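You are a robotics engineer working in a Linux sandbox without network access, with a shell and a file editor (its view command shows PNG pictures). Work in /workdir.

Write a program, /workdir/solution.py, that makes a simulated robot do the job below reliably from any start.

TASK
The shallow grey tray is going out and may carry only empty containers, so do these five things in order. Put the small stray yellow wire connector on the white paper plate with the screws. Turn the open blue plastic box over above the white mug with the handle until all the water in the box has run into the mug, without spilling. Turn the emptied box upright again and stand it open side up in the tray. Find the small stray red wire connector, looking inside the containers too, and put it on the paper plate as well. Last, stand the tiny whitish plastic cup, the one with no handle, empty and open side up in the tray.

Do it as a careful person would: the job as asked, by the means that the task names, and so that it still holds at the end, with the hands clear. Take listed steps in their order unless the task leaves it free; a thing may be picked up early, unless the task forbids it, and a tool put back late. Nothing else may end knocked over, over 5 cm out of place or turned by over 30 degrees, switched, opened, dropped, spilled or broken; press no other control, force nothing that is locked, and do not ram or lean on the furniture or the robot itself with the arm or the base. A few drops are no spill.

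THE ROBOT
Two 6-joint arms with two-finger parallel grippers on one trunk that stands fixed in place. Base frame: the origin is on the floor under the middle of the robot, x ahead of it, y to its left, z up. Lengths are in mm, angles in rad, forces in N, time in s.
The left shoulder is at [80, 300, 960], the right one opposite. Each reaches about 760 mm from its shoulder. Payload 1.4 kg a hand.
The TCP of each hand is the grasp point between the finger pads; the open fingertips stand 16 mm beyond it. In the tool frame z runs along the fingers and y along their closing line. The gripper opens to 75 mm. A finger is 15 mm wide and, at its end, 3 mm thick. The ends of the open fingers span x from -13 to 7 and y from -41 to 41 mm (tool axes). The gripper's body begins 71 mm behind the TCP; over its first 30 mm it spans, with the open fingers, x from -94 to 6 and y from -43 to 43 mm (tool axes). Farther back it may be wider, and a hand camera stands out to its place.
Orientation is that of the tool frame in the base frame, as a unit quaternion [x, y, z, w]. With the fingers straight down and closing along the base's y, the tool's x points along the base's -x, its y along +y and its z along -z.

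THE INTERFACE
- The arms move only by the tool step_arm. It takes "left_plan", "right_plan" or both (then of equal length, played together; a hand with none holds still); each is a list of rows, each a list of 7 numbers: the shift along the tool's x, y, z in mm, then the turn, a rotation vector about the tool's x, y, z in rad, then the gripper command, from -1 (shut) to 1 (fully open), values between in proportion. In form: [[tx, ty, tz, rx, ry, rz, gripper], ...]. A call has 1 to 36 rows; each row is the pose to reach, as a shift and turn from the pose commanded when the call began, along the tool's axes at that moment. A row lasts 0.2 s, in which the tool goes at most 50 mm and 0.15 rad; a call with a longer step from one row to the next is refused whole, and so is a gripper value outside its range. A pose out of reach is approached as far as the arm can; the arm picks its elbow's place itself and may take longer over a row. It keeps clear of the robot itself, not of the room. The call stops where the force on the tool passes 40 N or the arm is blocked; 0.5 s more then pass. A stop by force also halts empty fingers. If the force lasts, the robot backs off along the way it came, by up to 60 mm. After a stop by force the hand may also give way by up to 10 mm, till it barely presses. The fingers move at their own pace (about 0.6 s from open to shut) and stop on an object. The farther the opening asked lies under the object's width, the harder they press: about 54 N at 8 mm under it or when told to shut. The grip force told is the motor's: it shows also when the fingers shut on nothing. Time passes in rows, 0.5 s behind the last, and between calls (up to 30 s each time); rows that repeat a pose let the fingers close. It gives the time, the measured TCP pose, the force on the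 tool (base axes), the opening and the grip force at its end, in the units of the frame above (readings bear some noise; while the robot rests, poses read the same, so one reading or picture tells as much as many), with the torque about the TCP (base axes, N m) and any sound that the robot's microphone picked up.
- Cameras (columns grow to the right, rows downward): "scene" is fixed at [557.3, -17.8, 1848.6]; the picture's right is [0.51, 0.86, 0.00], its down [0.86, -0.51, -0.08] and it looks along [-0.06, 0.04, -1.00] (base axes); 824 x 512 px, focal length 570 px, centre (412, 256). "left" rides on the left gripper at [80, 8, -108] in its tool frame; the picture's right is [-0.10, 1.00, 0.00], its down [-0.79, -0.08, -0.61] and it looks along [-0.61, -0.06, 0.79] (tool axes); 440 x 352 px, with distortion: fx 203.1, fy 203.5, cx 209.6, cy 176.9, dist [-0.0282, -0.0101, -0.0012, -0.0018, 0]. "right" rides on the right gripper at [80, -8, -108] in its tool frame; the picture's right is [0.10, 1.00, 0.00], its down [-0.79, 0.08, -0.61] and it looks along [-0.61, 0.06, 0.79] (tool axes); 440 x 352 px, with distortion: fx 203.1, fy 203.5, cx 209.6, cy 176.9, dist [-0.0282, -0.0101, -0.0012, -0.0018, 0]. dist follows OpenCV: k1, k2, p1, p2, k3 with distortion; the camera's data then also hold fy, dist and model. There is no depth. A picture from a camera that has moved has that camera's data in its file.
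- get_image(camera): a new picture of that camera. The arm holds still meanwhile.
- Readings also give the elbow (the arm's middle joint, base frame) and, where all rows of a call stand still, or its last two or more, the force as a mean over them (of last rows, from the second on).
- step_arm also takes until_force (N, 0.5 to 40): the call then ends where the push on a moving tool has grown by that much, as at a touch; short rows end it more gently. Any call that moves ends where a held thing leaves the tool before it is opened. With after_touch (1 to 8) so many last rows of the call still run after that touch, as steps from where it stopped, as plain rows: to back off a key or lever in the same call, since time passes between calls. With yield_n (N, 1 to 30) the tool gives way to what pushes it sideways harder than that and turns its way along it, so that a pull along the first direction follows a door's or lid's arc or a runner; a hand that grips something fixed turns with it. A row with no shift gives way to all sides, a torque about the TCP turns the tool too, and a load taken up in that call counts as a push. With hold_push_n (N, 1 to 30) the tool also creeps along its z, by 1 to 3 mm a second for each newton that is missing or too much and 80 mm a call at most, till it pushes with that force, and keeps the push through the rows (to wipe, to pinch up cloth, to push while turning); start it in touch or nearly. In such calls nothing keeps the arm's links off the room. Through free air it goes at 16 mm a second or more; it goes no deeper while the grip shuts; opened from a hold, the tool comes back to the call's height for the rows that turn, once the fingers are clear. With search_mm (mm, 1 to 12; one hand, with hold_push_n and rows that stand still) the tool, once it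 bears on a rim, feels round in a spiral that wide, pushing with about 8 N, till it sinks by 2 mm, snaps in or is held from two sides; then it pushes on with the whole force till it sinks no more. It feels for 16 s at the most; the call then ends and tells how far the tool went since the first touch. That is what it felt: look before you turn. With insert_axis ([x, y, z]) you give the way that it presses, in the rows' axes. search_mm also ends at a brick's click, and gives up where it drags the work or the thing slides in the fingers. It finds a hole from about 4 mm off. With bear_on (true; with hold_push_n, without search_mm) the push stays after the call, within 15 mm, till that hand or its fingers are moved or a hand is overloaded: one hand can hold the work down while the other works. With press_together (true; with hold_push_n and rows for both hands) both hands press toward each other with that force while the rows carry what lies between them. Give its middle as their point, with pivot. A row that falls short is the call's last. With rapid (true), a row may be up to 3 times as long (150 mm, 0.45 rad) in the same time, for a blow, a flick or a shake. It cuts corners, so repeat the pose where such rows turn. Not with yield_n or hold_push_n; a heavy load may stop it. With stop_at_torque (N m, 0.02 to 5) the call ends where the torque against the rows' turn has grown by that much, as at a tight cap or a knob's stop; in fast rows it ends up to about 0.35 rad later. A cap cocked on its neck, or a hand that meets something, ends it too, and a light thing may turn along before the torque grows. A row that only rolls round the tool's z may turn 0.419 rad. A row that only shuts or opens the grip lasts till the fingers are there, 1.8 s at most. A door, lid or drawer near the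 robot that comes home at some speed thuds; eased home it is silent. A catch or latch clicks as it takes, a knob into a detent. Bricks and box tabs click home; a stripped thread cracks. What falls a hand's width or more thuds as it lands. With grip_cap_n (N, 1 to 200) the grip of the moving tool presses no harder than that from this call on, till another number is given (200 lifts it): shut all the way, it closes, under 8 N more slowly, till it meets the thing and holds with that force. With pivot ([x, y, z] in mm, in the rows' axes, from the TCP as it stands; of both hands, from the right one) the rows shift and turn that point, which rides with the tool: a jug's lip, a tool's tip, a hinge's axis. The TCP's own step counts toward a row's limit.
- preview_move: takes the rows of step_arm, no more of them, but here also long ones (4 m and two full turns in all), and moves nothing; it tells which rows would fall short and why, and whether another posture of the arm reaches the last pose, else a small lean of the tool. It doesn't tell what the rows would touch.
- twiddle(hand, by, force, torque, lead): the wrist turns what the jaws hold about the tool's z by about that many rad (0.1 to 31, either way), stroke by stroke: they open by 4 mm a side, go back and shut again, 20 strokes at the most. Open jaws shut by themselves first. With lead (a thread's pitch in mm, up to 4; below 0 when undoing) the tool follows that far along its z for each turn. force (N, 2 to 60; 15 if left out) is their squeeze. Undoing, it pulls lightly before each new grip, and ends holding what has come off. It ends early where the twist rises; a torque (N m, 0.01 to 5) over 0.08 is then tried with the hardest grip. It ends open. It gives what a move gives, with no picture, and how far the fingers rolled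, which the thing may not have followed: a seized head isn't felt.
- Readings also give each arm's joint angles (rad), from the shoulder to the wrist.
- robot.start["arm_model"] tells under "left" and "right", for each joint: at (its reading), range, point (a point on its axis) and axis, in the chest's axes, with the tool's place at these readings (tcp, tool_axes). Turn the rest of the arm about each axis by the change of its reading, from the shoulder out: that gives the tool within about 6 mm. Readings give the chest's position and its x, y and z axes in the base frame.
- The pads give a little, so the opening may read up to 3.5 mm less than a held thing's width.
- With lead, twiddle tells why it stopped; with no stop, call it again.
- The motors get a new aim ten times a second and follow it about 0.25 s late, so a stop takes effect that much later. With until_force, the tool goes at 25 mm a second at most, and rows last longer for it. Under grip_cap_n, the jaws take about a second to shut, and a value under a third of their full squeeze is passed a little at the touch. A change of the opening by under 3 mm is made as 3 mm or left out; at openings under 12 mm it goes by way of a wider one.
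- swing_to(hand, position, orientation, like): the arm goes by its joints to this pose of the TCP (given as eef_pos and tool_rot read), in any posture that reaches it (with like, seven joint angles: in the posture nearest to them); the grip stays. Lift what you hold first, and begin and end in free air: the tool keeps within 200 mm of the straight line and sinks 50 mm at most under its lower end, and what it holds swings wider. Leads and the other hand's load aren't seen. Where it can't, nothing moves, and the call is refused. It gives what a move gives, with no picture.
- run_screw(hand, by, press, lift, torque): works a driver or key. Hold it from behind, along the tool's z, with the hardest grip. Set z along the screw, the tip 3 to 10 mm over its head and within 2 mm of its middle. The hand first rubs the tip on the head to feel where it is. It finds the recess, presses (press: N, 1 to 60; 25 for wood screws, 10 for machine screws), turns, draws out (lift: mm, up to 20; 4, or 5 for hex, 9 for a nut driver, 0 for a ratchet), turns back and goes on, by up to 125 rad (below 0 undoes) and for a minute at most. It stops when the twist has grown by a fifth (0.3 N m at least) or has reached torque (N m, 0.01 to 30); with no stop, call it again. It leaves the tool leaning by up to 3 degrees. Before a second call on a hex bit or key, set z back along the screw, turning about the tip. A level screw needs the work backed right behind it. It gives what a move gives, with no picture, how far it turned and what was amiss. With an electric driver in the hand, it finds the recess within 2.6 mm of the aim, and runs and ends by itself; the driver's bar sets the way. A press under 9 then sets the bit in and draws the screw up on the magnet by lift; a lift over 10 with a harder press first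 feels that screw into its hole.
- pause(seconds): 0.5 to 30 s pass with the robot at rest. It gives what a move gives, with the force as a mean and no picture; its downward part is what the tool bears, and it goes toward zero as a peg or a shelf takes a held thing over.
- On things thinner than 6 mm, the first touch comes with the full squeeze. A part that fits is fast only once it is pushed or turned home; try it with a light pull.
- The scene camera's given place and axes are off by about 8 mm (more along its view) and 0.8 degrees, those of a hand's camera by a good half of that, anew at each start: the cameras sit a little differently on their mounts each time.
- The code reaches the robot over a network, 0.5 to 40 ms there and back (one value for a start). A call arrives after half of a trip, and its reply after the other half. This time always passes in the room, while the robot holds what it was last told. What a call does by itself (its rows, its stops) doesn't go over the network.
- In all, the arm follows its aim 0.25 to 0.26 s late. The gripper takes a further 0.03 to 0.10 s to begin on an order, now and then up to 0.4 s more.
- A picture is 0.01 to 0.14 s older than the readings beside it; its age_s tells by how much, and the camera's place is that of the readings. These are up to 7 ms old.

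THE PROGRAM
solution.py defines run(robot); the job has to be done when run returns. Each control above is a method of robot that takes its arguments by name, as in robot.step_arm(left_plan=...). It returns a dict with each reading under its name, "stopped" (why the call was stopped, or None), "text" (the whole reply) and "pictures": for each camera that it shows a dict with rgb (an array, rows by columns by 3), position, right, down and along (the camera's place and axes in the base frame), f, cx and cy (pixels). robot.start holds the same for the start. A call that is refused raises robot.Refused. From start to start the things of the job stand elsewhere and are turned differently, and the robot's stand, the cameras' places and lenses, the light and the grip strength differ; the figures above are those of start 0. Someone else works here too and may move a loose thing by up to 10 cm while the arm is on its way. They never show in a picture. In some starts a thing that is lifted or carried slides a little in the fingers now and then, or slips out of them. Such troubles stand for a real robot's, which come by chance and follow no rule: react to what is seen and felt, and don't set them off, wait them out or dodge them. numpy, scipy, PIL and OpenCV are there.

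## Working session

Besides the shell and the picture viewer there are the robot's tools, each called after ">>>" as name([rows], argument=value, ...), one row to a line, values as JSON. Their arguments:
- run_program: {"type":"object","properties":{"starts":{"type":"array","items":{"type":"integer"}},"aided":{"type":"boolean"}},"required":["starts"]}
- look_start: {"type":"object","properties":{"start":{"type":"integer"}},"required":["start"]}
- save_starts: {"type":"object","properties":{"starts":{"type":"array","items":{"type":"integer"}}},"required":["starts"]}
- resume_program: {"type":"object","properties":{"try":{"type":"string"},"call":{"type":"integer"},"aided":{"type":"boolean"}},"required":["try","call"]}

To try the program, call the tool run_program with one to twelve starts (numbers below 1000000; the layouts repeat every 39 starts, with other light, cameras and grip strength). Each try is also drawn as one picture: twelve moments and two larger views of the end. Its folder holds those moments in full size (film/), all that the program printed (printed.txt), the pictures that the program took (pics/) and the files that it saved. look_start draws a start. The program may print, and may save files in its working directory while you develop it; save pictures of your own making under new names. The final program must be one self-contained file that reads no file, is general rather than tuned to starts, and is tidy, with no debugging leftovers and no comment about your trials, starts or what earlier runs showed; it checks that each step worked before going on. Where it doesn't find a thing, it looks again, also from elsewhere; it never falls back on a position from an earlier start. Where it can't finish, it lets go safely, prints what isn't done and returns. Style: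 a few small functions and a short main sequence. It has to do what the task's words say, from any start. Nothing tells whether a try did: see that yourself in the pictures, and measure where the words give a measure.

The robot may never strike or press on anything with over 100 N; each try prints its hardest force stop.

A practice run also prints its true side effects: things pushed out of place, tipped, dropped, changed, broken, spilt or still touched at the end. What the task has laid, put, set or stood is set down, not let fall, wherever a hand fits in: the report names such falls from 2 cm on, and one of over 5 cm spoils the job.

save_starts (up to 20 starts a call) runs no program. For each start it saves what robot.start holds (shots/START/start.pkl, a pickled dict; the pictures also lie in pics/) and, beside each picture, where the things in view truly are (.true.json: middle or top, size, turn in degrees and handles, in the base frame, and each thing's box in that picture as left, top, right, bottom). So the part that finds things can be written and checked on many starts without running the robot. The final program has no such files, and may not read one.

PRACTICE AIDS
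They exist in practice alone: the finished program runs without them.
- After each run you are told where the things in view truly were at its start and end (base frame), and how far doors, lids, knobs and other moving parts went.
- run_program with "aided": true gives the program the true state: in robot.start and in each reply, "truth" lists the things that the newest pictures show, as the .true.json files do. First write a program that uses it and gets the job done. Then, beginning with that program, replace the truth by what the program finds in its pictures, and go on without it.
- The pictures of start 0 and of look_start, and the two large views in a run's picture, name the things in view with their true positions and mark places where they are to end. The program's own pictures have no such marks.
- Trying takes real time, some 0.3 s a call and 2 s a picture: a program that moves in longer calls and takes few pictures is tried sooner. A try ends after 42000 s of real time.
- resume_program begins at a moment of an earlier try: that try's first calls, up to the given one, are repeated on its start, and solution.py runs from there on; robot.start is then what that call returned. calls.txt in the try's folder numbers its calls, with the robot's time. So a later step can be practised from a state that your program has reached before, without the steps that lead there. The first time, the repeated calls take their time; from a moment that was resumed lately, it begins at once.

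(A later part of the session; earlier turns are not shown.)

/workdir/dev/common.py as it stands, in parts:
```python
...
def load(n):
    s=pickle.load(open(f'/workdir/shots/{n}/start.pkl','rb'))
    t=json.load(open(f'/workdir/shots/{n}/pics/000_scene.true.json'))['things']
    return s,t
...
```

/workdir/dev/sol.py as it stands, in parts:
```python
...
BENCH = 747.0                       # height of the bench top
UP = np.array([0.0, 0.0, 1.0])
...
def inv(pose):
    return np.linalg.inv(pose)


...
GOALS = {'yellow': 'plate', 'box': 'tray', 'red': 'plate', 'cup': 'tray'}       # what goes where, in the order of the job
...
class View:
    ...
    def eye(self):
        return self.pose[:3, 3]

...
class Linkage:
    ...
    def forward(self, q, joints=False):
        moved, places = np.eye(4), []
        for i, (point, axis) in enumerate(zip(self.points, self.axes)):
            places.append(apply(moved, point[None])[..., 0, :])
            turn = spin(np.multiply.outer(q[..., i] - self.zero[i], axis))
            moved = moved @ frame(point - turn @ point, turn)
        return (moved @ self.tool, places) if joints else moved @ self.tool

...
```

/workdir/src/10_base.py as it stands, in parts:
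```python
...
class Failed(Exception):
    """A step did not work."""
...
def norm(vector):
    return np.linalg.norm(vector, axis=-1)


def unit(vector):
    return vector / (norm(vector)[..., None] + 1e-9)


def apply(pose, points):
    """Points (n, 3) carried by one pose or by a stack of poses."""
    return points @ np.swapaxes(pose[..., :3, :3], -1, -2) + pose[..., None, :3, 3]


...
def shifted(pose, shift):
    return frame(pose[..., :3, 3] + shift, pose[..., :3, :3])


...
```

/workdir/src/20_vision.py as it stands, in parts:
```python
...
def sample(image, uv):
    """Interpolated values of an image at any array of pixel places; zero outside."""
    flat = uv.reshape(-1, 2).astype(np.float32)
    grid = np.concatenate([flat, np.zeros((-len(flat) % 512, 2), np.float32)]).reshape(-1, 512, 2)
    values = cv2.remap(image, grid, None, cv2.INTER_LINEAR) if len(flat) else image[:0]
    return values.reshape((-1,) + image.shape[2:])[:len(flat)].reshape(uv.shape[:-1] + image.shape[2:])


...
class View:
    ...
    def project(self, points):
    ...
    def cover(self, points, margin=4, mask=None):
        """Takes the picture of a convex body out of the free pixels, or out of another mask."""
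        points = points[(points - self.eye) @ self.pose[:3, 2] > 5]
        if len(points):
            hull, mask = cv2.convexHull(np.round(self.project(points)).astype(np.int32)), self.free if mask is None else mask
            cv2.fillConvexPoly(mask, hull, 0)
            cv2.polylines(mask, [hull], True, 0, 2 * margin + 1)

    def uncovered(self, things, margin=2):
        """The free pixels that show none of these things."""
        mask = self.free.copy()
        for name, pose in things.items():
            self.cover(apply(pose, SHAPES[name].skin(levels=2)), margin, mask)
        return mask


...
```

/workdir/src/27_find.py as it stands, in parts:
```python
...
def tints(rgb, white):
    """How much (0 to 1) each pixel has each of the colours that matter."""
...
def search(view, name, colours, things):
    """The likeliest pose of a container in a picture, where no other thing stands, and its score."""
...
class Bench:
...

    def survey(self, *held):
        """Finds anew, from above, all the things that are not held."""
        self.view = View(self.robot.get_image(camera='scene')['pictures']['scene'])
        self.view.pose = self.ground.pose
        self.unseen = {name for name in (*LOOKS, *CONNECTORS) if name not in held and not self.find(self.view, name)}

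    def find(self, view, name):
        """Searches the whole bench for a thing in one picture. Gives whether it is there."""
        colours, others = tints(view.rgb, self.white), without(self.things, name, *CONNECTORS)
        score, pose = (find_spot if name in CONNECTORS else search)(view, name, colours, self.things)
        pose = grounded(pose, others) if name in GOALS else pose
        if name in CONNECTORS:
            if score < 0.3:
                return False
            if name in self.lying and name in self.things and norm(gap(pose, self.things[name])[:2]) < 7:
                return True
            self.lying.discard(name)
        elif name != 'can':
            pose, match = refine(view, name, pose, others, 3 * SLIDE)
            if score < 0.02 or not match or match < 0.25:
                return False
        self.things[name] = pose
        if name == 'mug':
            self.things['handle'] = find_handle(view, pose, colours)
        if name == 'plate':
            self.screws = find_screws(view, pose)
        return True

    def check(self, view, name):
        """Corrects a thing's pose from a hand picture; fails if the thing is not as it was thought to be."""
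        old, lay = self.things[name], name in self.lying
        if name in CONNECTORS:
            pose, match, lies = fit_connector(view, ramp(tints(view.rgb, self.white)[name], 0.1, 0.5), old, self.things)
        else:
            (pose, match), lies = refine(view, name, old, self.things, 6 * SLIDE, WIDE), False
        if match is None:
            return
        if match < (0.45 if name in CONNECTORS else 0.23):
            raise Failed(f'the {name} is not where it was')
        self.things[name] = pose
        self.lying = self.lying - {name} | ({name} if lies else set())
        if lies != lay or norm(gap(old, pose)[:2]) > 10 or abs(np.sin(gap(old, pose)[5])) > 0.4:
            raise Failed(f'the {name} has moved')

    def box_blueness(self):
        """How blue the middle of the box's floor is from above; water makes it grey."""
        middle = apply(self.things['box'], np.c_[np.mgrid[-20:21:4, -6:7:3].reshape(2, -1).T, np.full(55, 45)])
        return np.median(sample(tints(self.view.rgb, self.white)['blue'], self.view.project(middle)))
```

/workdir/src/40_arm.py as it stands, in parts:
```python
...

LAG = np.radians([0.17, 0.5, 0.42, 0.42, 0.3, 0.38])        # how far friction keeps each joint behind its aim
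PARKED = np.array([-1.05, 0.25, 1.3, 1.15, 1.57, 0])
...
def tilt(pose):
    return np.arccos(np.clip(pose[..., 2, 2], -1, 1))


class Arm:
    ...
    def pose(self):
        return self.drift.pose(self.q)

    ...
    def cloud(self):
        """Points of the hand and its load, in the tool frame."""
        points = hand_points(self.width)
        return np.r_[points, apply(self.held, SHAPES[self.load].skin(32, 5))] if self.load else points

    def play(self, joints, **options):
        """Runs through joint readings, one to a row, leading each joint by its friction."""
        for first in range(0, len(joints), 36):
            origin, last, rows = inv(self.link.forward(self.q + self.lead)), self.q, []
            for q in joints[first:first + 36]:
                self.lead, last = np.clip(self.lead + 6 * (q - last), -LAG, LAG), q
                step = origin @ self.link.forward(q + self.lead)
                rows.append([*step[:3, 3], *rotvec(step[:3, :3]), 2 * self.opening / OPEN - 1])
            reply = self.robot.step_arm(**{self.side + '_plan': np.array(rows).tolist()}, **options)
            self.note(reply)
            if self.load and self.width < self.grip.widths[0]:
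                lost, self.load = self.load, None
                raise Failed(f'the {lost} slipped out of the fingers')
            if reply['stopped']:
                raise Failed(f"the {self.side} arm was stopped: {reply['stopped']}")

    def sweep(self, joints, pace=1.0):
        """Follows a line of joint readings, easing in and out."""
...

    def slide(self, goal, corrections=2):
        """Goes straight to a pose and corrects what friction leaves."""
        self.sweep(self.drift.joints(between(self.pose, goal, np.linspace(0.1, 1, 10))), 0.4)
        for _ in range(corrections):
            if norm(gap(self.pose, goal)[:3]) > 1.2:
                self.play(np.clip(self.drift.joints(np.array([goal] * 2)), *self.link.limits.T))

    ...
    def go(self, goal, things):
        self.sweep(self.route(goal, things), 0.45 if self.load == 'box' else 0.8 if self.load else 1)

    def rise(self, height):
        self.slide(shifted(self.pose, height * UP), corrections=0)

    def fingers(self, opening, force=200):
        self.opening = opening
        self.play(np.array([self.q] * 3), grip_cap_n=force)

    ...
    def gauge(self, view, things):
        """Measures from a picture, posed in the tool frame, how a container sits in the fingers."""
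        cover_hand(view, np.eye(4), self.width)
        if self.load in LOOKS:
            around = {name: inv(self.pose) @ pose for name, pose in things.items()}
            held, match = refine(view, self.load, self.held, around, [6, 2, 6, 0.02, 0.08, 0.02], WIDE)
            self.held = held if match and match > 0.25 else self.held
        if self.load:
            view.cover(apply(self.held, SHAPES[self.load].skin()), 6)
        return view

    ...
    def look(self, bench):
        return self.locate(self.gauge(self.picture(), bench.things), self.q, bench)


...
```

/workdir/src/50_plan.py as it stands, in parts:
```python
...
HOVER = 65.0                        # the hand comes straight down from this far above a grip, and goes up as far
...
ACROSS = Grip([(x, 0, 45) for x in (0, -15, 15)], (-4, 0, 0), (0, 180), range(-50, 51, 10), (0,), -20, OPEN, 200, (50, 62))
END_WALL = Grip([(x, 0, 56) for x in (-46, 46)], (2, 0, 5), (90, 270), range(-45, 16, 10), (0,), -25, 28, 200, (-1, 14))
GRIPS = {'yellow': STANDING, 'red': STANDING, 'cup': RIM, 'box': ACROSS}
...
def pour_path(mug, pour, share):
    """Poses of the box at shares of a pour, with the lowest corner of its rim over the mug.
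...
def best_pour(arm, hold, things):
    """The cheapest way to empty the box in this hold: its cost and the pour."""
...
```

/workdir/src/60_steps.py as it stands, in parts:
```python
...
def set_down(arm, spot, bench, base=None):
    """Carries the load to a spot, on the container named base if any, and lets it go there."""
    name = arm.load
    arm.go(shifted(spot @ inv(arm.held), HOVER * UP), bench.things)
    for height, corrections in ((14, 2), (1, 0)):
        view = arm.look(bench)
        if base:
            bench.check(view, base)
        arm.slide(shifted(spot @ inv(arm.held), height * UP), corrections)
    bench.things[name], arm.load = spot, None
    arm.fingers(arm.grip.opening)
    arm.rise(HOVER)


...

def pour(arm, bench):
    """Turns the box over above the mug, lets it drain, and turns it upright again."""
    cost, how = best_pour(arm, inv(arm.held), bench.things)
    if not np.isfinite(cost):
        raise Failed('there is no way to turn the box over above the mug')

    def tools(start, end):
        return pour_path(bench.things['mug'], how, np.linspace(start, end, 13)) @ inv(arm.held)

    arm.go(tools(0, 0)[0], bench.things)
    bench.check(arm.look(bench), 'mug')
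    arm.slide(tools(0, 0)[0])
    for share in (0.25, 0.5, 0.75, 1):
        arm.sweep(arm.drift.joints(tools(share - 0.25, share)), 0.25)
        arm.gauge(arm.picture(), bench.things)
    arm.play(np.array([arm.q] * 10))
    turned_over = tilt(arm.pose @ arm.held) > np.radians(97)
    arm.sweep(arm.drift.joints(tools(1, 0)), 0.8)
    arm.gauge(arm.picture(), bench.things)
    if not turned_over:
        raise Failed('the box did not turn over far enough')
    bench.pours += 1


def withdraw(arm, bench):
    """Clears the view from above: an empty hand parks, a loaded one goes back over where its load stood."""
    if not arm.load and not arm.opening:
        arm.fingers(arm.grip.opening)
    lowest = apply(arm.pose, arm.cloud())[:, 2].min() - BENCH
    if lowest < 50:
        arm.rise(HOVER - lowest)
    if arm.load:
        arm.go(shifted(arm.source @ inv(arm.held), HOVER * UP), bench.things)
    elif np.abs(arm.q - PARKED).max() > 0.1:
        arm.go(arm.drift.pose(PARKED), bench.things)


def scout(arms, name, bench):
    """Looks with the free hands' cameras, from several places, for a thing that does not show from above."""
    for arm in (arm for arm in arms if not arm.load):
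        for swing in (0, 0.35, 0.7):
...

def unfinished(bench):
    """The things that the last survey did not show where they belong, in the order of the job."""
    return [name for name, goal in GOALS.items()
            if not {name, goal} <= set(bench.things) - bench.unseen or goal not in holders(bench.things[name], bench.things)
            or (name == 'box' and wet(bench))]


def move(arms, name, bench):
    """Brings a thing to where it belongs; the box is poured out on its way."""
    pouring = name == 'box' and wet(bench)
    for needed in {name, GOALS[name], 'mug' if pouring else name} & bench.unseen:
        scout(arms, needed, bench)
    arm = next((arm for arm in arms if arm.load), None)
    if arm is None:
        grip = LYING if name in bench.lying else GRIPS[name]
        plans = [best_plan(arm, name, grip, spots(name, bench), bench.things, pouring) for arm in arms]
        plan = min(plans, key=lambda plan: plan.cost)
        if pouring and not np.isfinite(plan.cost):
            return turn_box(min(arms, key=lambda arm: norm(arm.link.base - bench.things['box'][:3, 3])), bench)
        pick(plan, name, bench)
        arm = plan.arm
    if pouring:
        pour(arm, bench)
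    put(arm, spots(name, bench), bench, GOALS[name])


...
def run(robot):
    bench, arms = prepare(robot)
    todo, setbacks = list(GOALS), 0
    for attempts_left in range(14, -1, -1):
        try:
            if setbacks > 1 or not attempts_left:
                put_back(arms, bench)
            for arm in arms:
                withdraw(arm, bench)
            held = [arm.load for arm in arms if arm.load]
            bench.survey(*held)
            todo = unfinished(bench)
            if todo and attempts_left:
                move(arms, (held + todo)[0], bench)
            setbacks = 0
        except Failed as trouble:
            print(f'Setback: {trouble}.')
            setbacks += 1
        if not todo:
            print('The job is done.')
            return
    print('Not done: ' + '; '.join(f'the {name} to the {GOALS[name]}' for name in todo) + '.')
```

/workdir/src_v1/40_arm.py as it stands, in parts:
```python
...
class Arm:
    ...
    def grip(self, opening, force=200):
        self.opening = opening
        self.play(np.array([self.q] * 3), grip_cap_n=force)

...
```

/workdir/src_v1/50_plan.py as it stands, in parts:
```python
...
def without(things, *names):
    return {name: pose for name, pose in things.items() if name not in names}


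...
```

View /workdir/out/a.png

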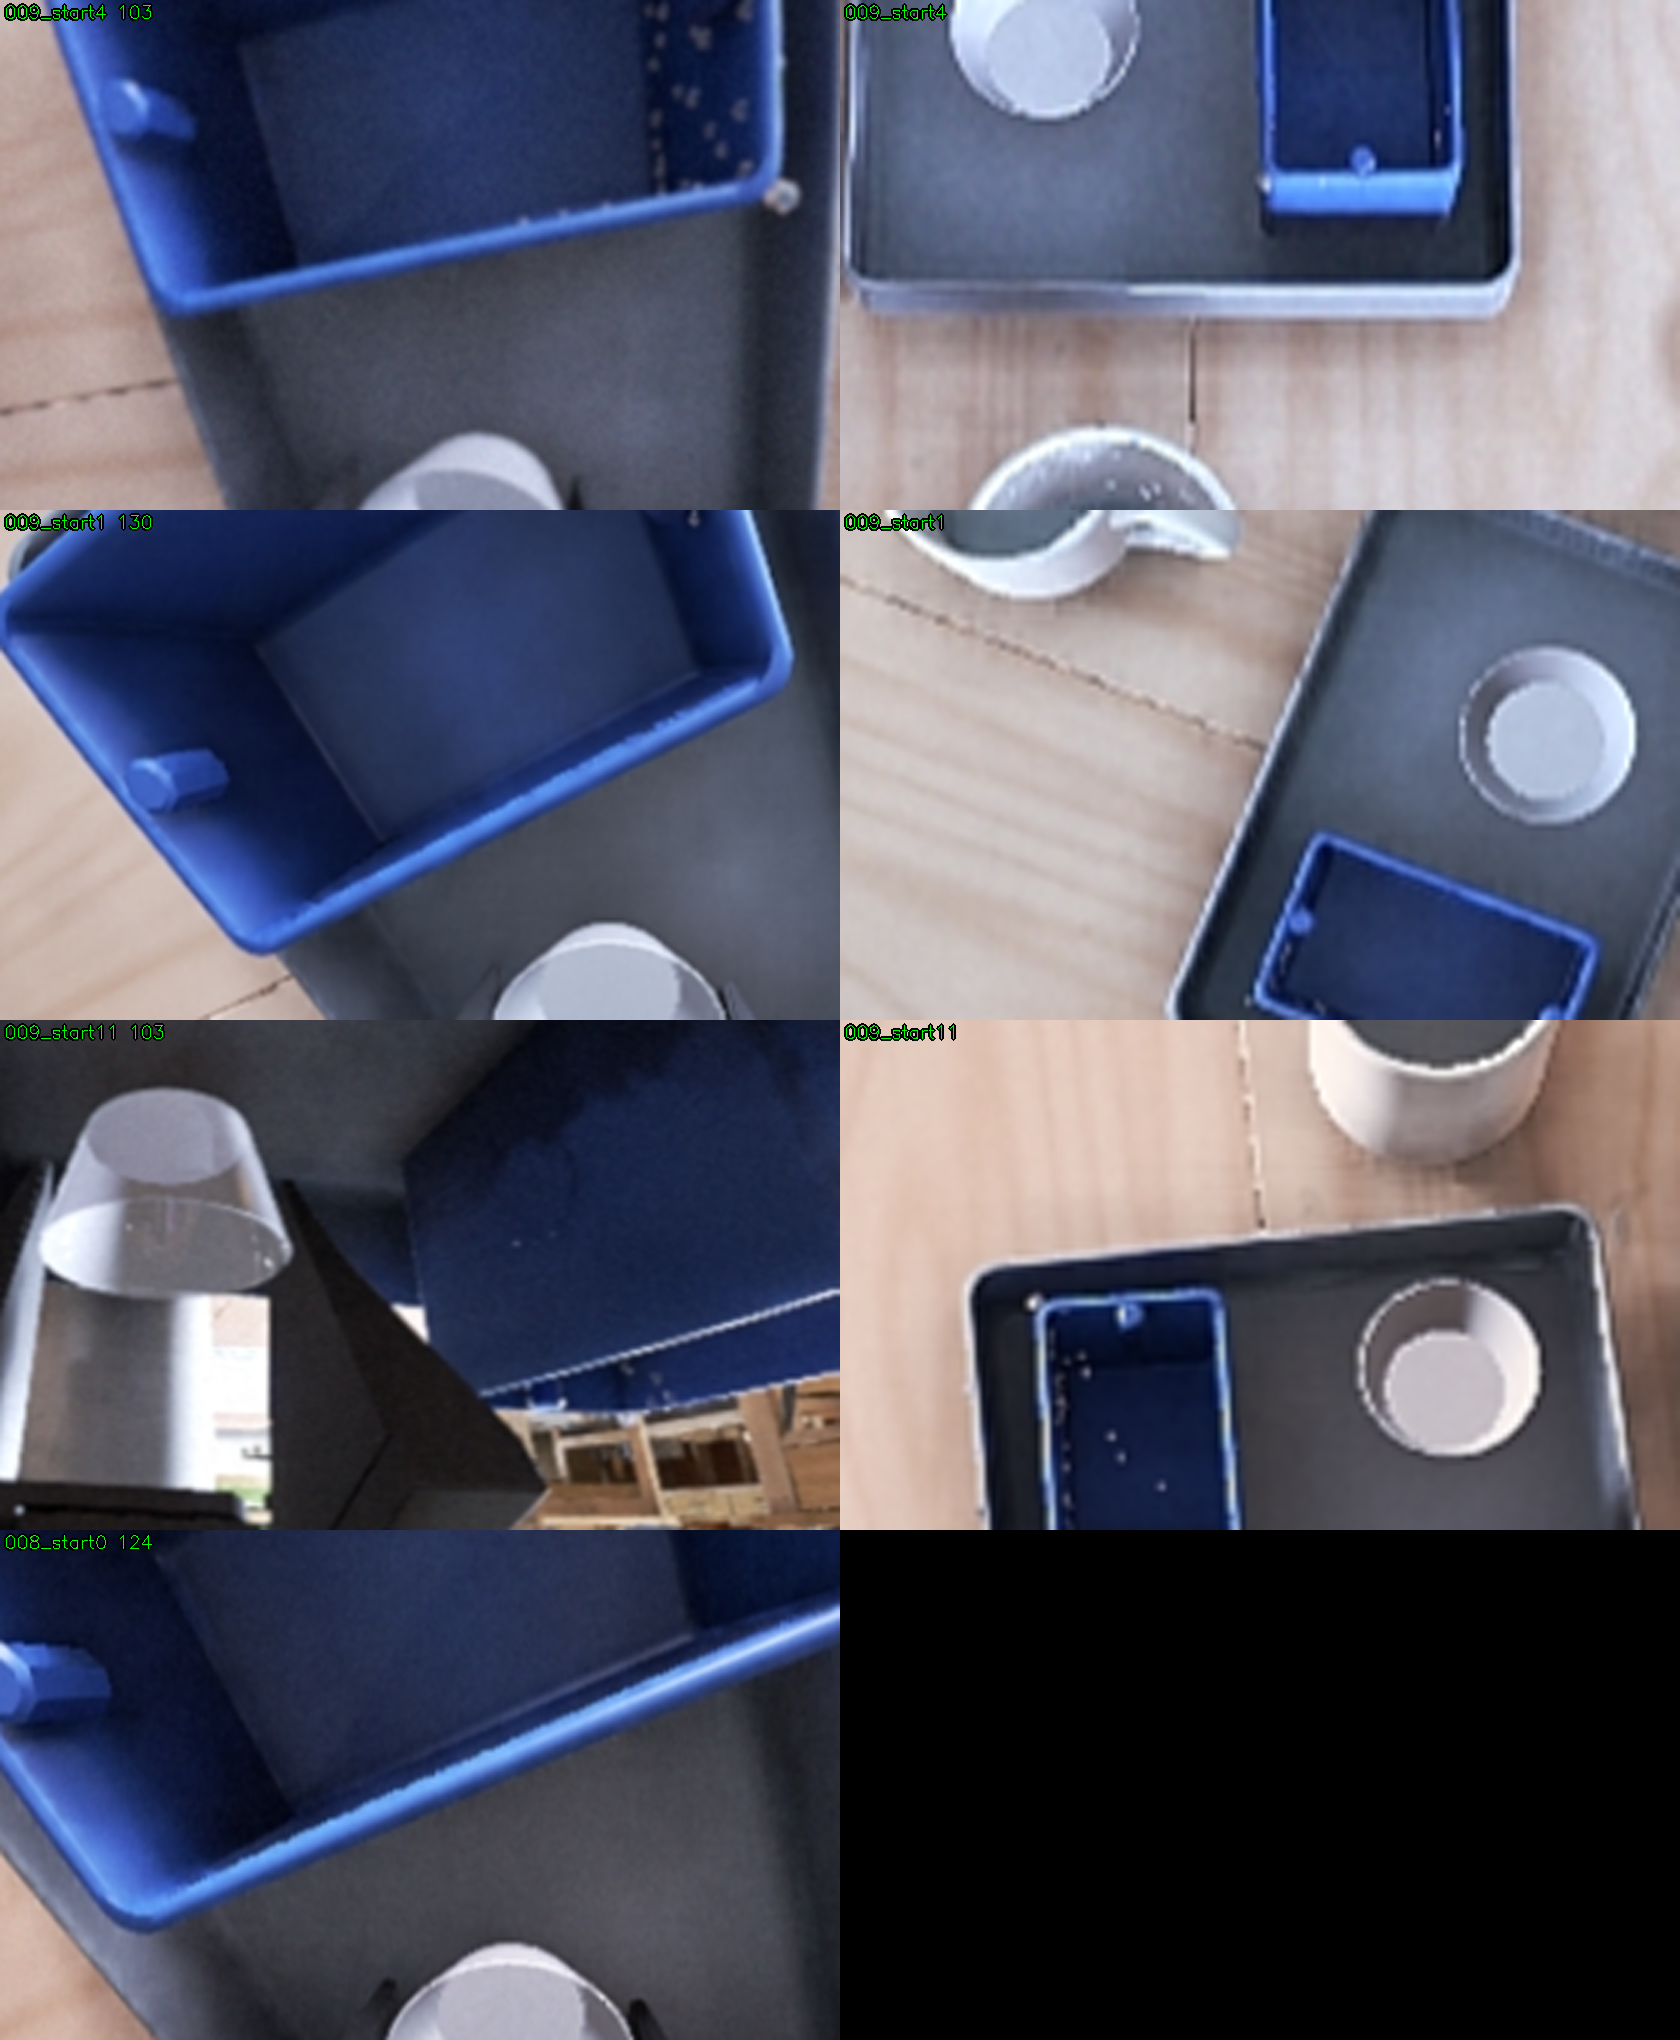

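```bash
cd /workdir; python3 - <<'E'
def sub(p,*pairs):
    s=open(p).read()
    for a,b in zip(pairs[::2],pairs[1::2]):
        assert a in s,(p,a); s=s.replace(a,b)
    open(p,'w').write(s)
sub('src/40_arm.py','[0.17, 0.5, 0.42, 0.42, 0.3, 0.38])        #','[0.15, 0.62, 0.25, 0.25, 0.23, 0.25])      #',
"[6, 2, 6, 0.02, 0.08, 0.02]","[7, 2, 7, 0.02, 0.045, 0.02]",
"def slide(self, goal, corrections=2):","def slide(self, goal, corrections=3):","[:3]) > 1.2:","[:3]) > 1.5:",
'''    def play(self''','''    def headroom(self):
        return apply(self.pose, self.cloud())[:, 2].min() - BENCH

    def mask(self, view):
        """Marks the pixels that this arm covers in a picture from above."""
        view.cover(apply(self.pose, self.cloud()), 0)
        joints, girth = self.link.forward(self.q, joints=True)[1], 42 * np.r_[np.eye(3), -np.eye(3)]
        for start, end in zip(joints[1:], joints[2:]):
            view.cover(np.r_[start + girth, end + girth], 0)

    def play(self''')
sub('src/50_plan.py','(-1, 14))','(0.8, 14))')
sub('src/27_find.py','''    def survey(self, *held):
        """Finds anew, from above, all the things that are not held."""
''','''    def survey(self, arms):
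        """Finds anew, from above, all the things that the arms do not hold."""
''','''        self.view.pose = self.ground.pose
''','''        self.view.pose, held = self.ground.pose, [arm.load for arm in arms]
        for arm in arms:
            arm.mask(self.view)
''','''        elif name != 'can':
''','''        elif name == 'can':
            if score < 0.09:
                return False
        else:
''',"[:2]) > 10 or","[:2]) > (12 if name in GOALS else 20) or","CONNECTORS else 0.23)","CONNECTORS else 0.22)",
'''    def box_blueness(self):
        """How blue the middle of the box's floor is from above; water makes it grey."""
        middle = apply(self.things['box'], np.c_[np.mgrid[-20:21:4, -6:7:3].reshape(2, -1).T, np.full(55, 45)])
        return np.median(sample(tints(self.view.rgb, self.white)['blue'], self.view.project(middle)))
''','''    def box_blueness(self):
        """How blue the middle of the box's floor looks from above; water makes it grey."""
        middle = apply(self.things['box'], np.c_[np.mgrid[-20:21:4, -6:7:3].reshape(2, -1).T, np.full(55, 45)])
        return np.median(sample(tints(self.view.rgb, self.white)['blue'], self.view.project(middle)))
''')
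s=open('src/60_steps.py').read()
a=s.index('def pour(');b=s.index('def unfinished')
s=s[:a]+'''def pour(arm, bench):
    """Turns the box over above the mug, lets it drain, and turns it upright again."""
    cost, how = best_pour(arm, inv(arm.held), bench.things)
    if not np.isfinite(cost):
        raise Failed('there is no way to turn the box over above the mug')

    def tools(start, end):
        return pour_path(bench.things['mug'], how, np.linspace(start, end, 13)) @ inv(arm.held)

    arm.go(tools(0, 0)[0], bench.things)
    try:
        for share in (0, 0.25, 0.5, 0.75):
            view = arm.look(bench)
            if share < 0.3:                                         # no water runs yet
                bench.check(view, 'mug')
                arm.slide(tools(share, share)[0], corrections=1)
            arm.sweep(arm.drift.joints(tools(share, share + 0.25)), 0.25)
        arm.play(np.array([arm.q] * 20))
        if tilt(arm.pose @ arm.held) < np.radians(97):
            raise Failed('the box did not turn over far enough')
        bench.pours += 1
    finally:
        if arm.load:
            arm.sweep(arm.drift.joints(tools(tilt(arm.pose @ arm.held) / how[3], 0)), 0.7)
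    arm.look(bench)


def withdraw(arm, bench):
    """Clears the view from above: an empty hand parks, a loaded one draws back and up."""
    if not arm.load and not arm.opening:
        arm.fingers(arm.grip.opening)
    if arm.headroom() < 45:
        arm.rise(HOVER - arm.headroom())
    if arm.load:
        out = (arm.pose[:3, 3] - arm.link.base) * [1, 1, 0]
        arm.go(shifted(arm.pose, unit(out) * max(340 - norm(out), -200) + (140 - arm.headroom()) * UP), bench.things)
    elif np.abs(arm.q - PARKED).max() > 0.1:
        arm.go(arm.drift.pose(PARKED), bench.things)


def scout(arms, name, bench):
    """Looks with the hands' cameras, from several places, for a thing that does not show from above."""
    for arm in arms:
        for swing in (0, 0.35, 0.7):
            arm.go(arm.drift.pose(np.r_[swing, PARKED[1:]]), bench.things)
            found = bench.find(arm.look(bench), name)
            if found:
                break
        withdraw(arm, bench)
        if found:
            return
    raise Failed(f'the {name} is nowhere to be seen')


def wet(bench):
    """Whether the box has to be poured out: it has not been yet, or water still shows in it after one pour."""
    return bench.pours == 0 or (bench.pours == 1 and 'box' in set(bench.things) - bench.unseen and bench.box_blueness() < 0.3)


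'''+s[b:]
open('src/60_steps.py','w').write(s)
sub('src/60_steps.py','''    for needed in {name, GOALS[name], 'mug' if pouring else name} & bench.unseen:
        scout(arms, needed, bench)
    arm = next((arm for arm in arms if arm.load), None)
''','''    arm = next((arm for arm in arms if arm.load), None)
    for needed in {name, GOALS[name], 'mug' if pouring else name} & bench.unseen:
        if arm:
            raise Failed(f'the {needed} is out of sight')
        scout(arms, needed, bench)
''','''            held = [arm.load for arm in arms if arm.load]
            bench.survey(*held)
            todo = unfinished(bench)
''','''            bench.survey(arms)
            todo = [arm.load for arm in arms if arm.load] + unfinished(bench)
''','(held + todo)[0]','todo[0]',
'''        if base:
            bench.check(view, base)
''','''        if base:
            on_base = inv(bench.things[base]) @ spot
            bench.check(view, base)
            spot = bench.things[base] @ on_base
''',"((14, 2), (1, 0))","((14, 1), (1, 0))")
E
cd dev; python3 build.py; cat > t.py <<'E'
from plan_t import *
out=[]
for n in range(0,39):
    b=pickle.load(open(f'/tmp/B{n}.pkl','rb')); th=b.things; v=b.view; col=tints(v.rgb,b.white)
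    sc,p=search(v,'can',col,without(th,'can')); v2=copy.copy(v); v2.free=v.uncovered({'can':th['can']},0); out.append((sc,search(v2,'can',col,without(th,'can'))[0]))
out=np.array(out); print(np.sort(out[:,0])[:5].round(2).tolist(),np.sort(out[:,1])[-8:].round(2).tolist())
E
python3 t.py
```

```text
[0.10999999940395355, 0.12999999523162842, 0.14000000059604645, 0.14000000059604645, 0.15000000596046448] [0.11999999731779099, 0.11999999731779099, 0.11999999731779099, 0.11999999731779099, 0.12999999523162842, 0.12999999523162842, 0.12999999523162842, 0.14000000059604645]
```

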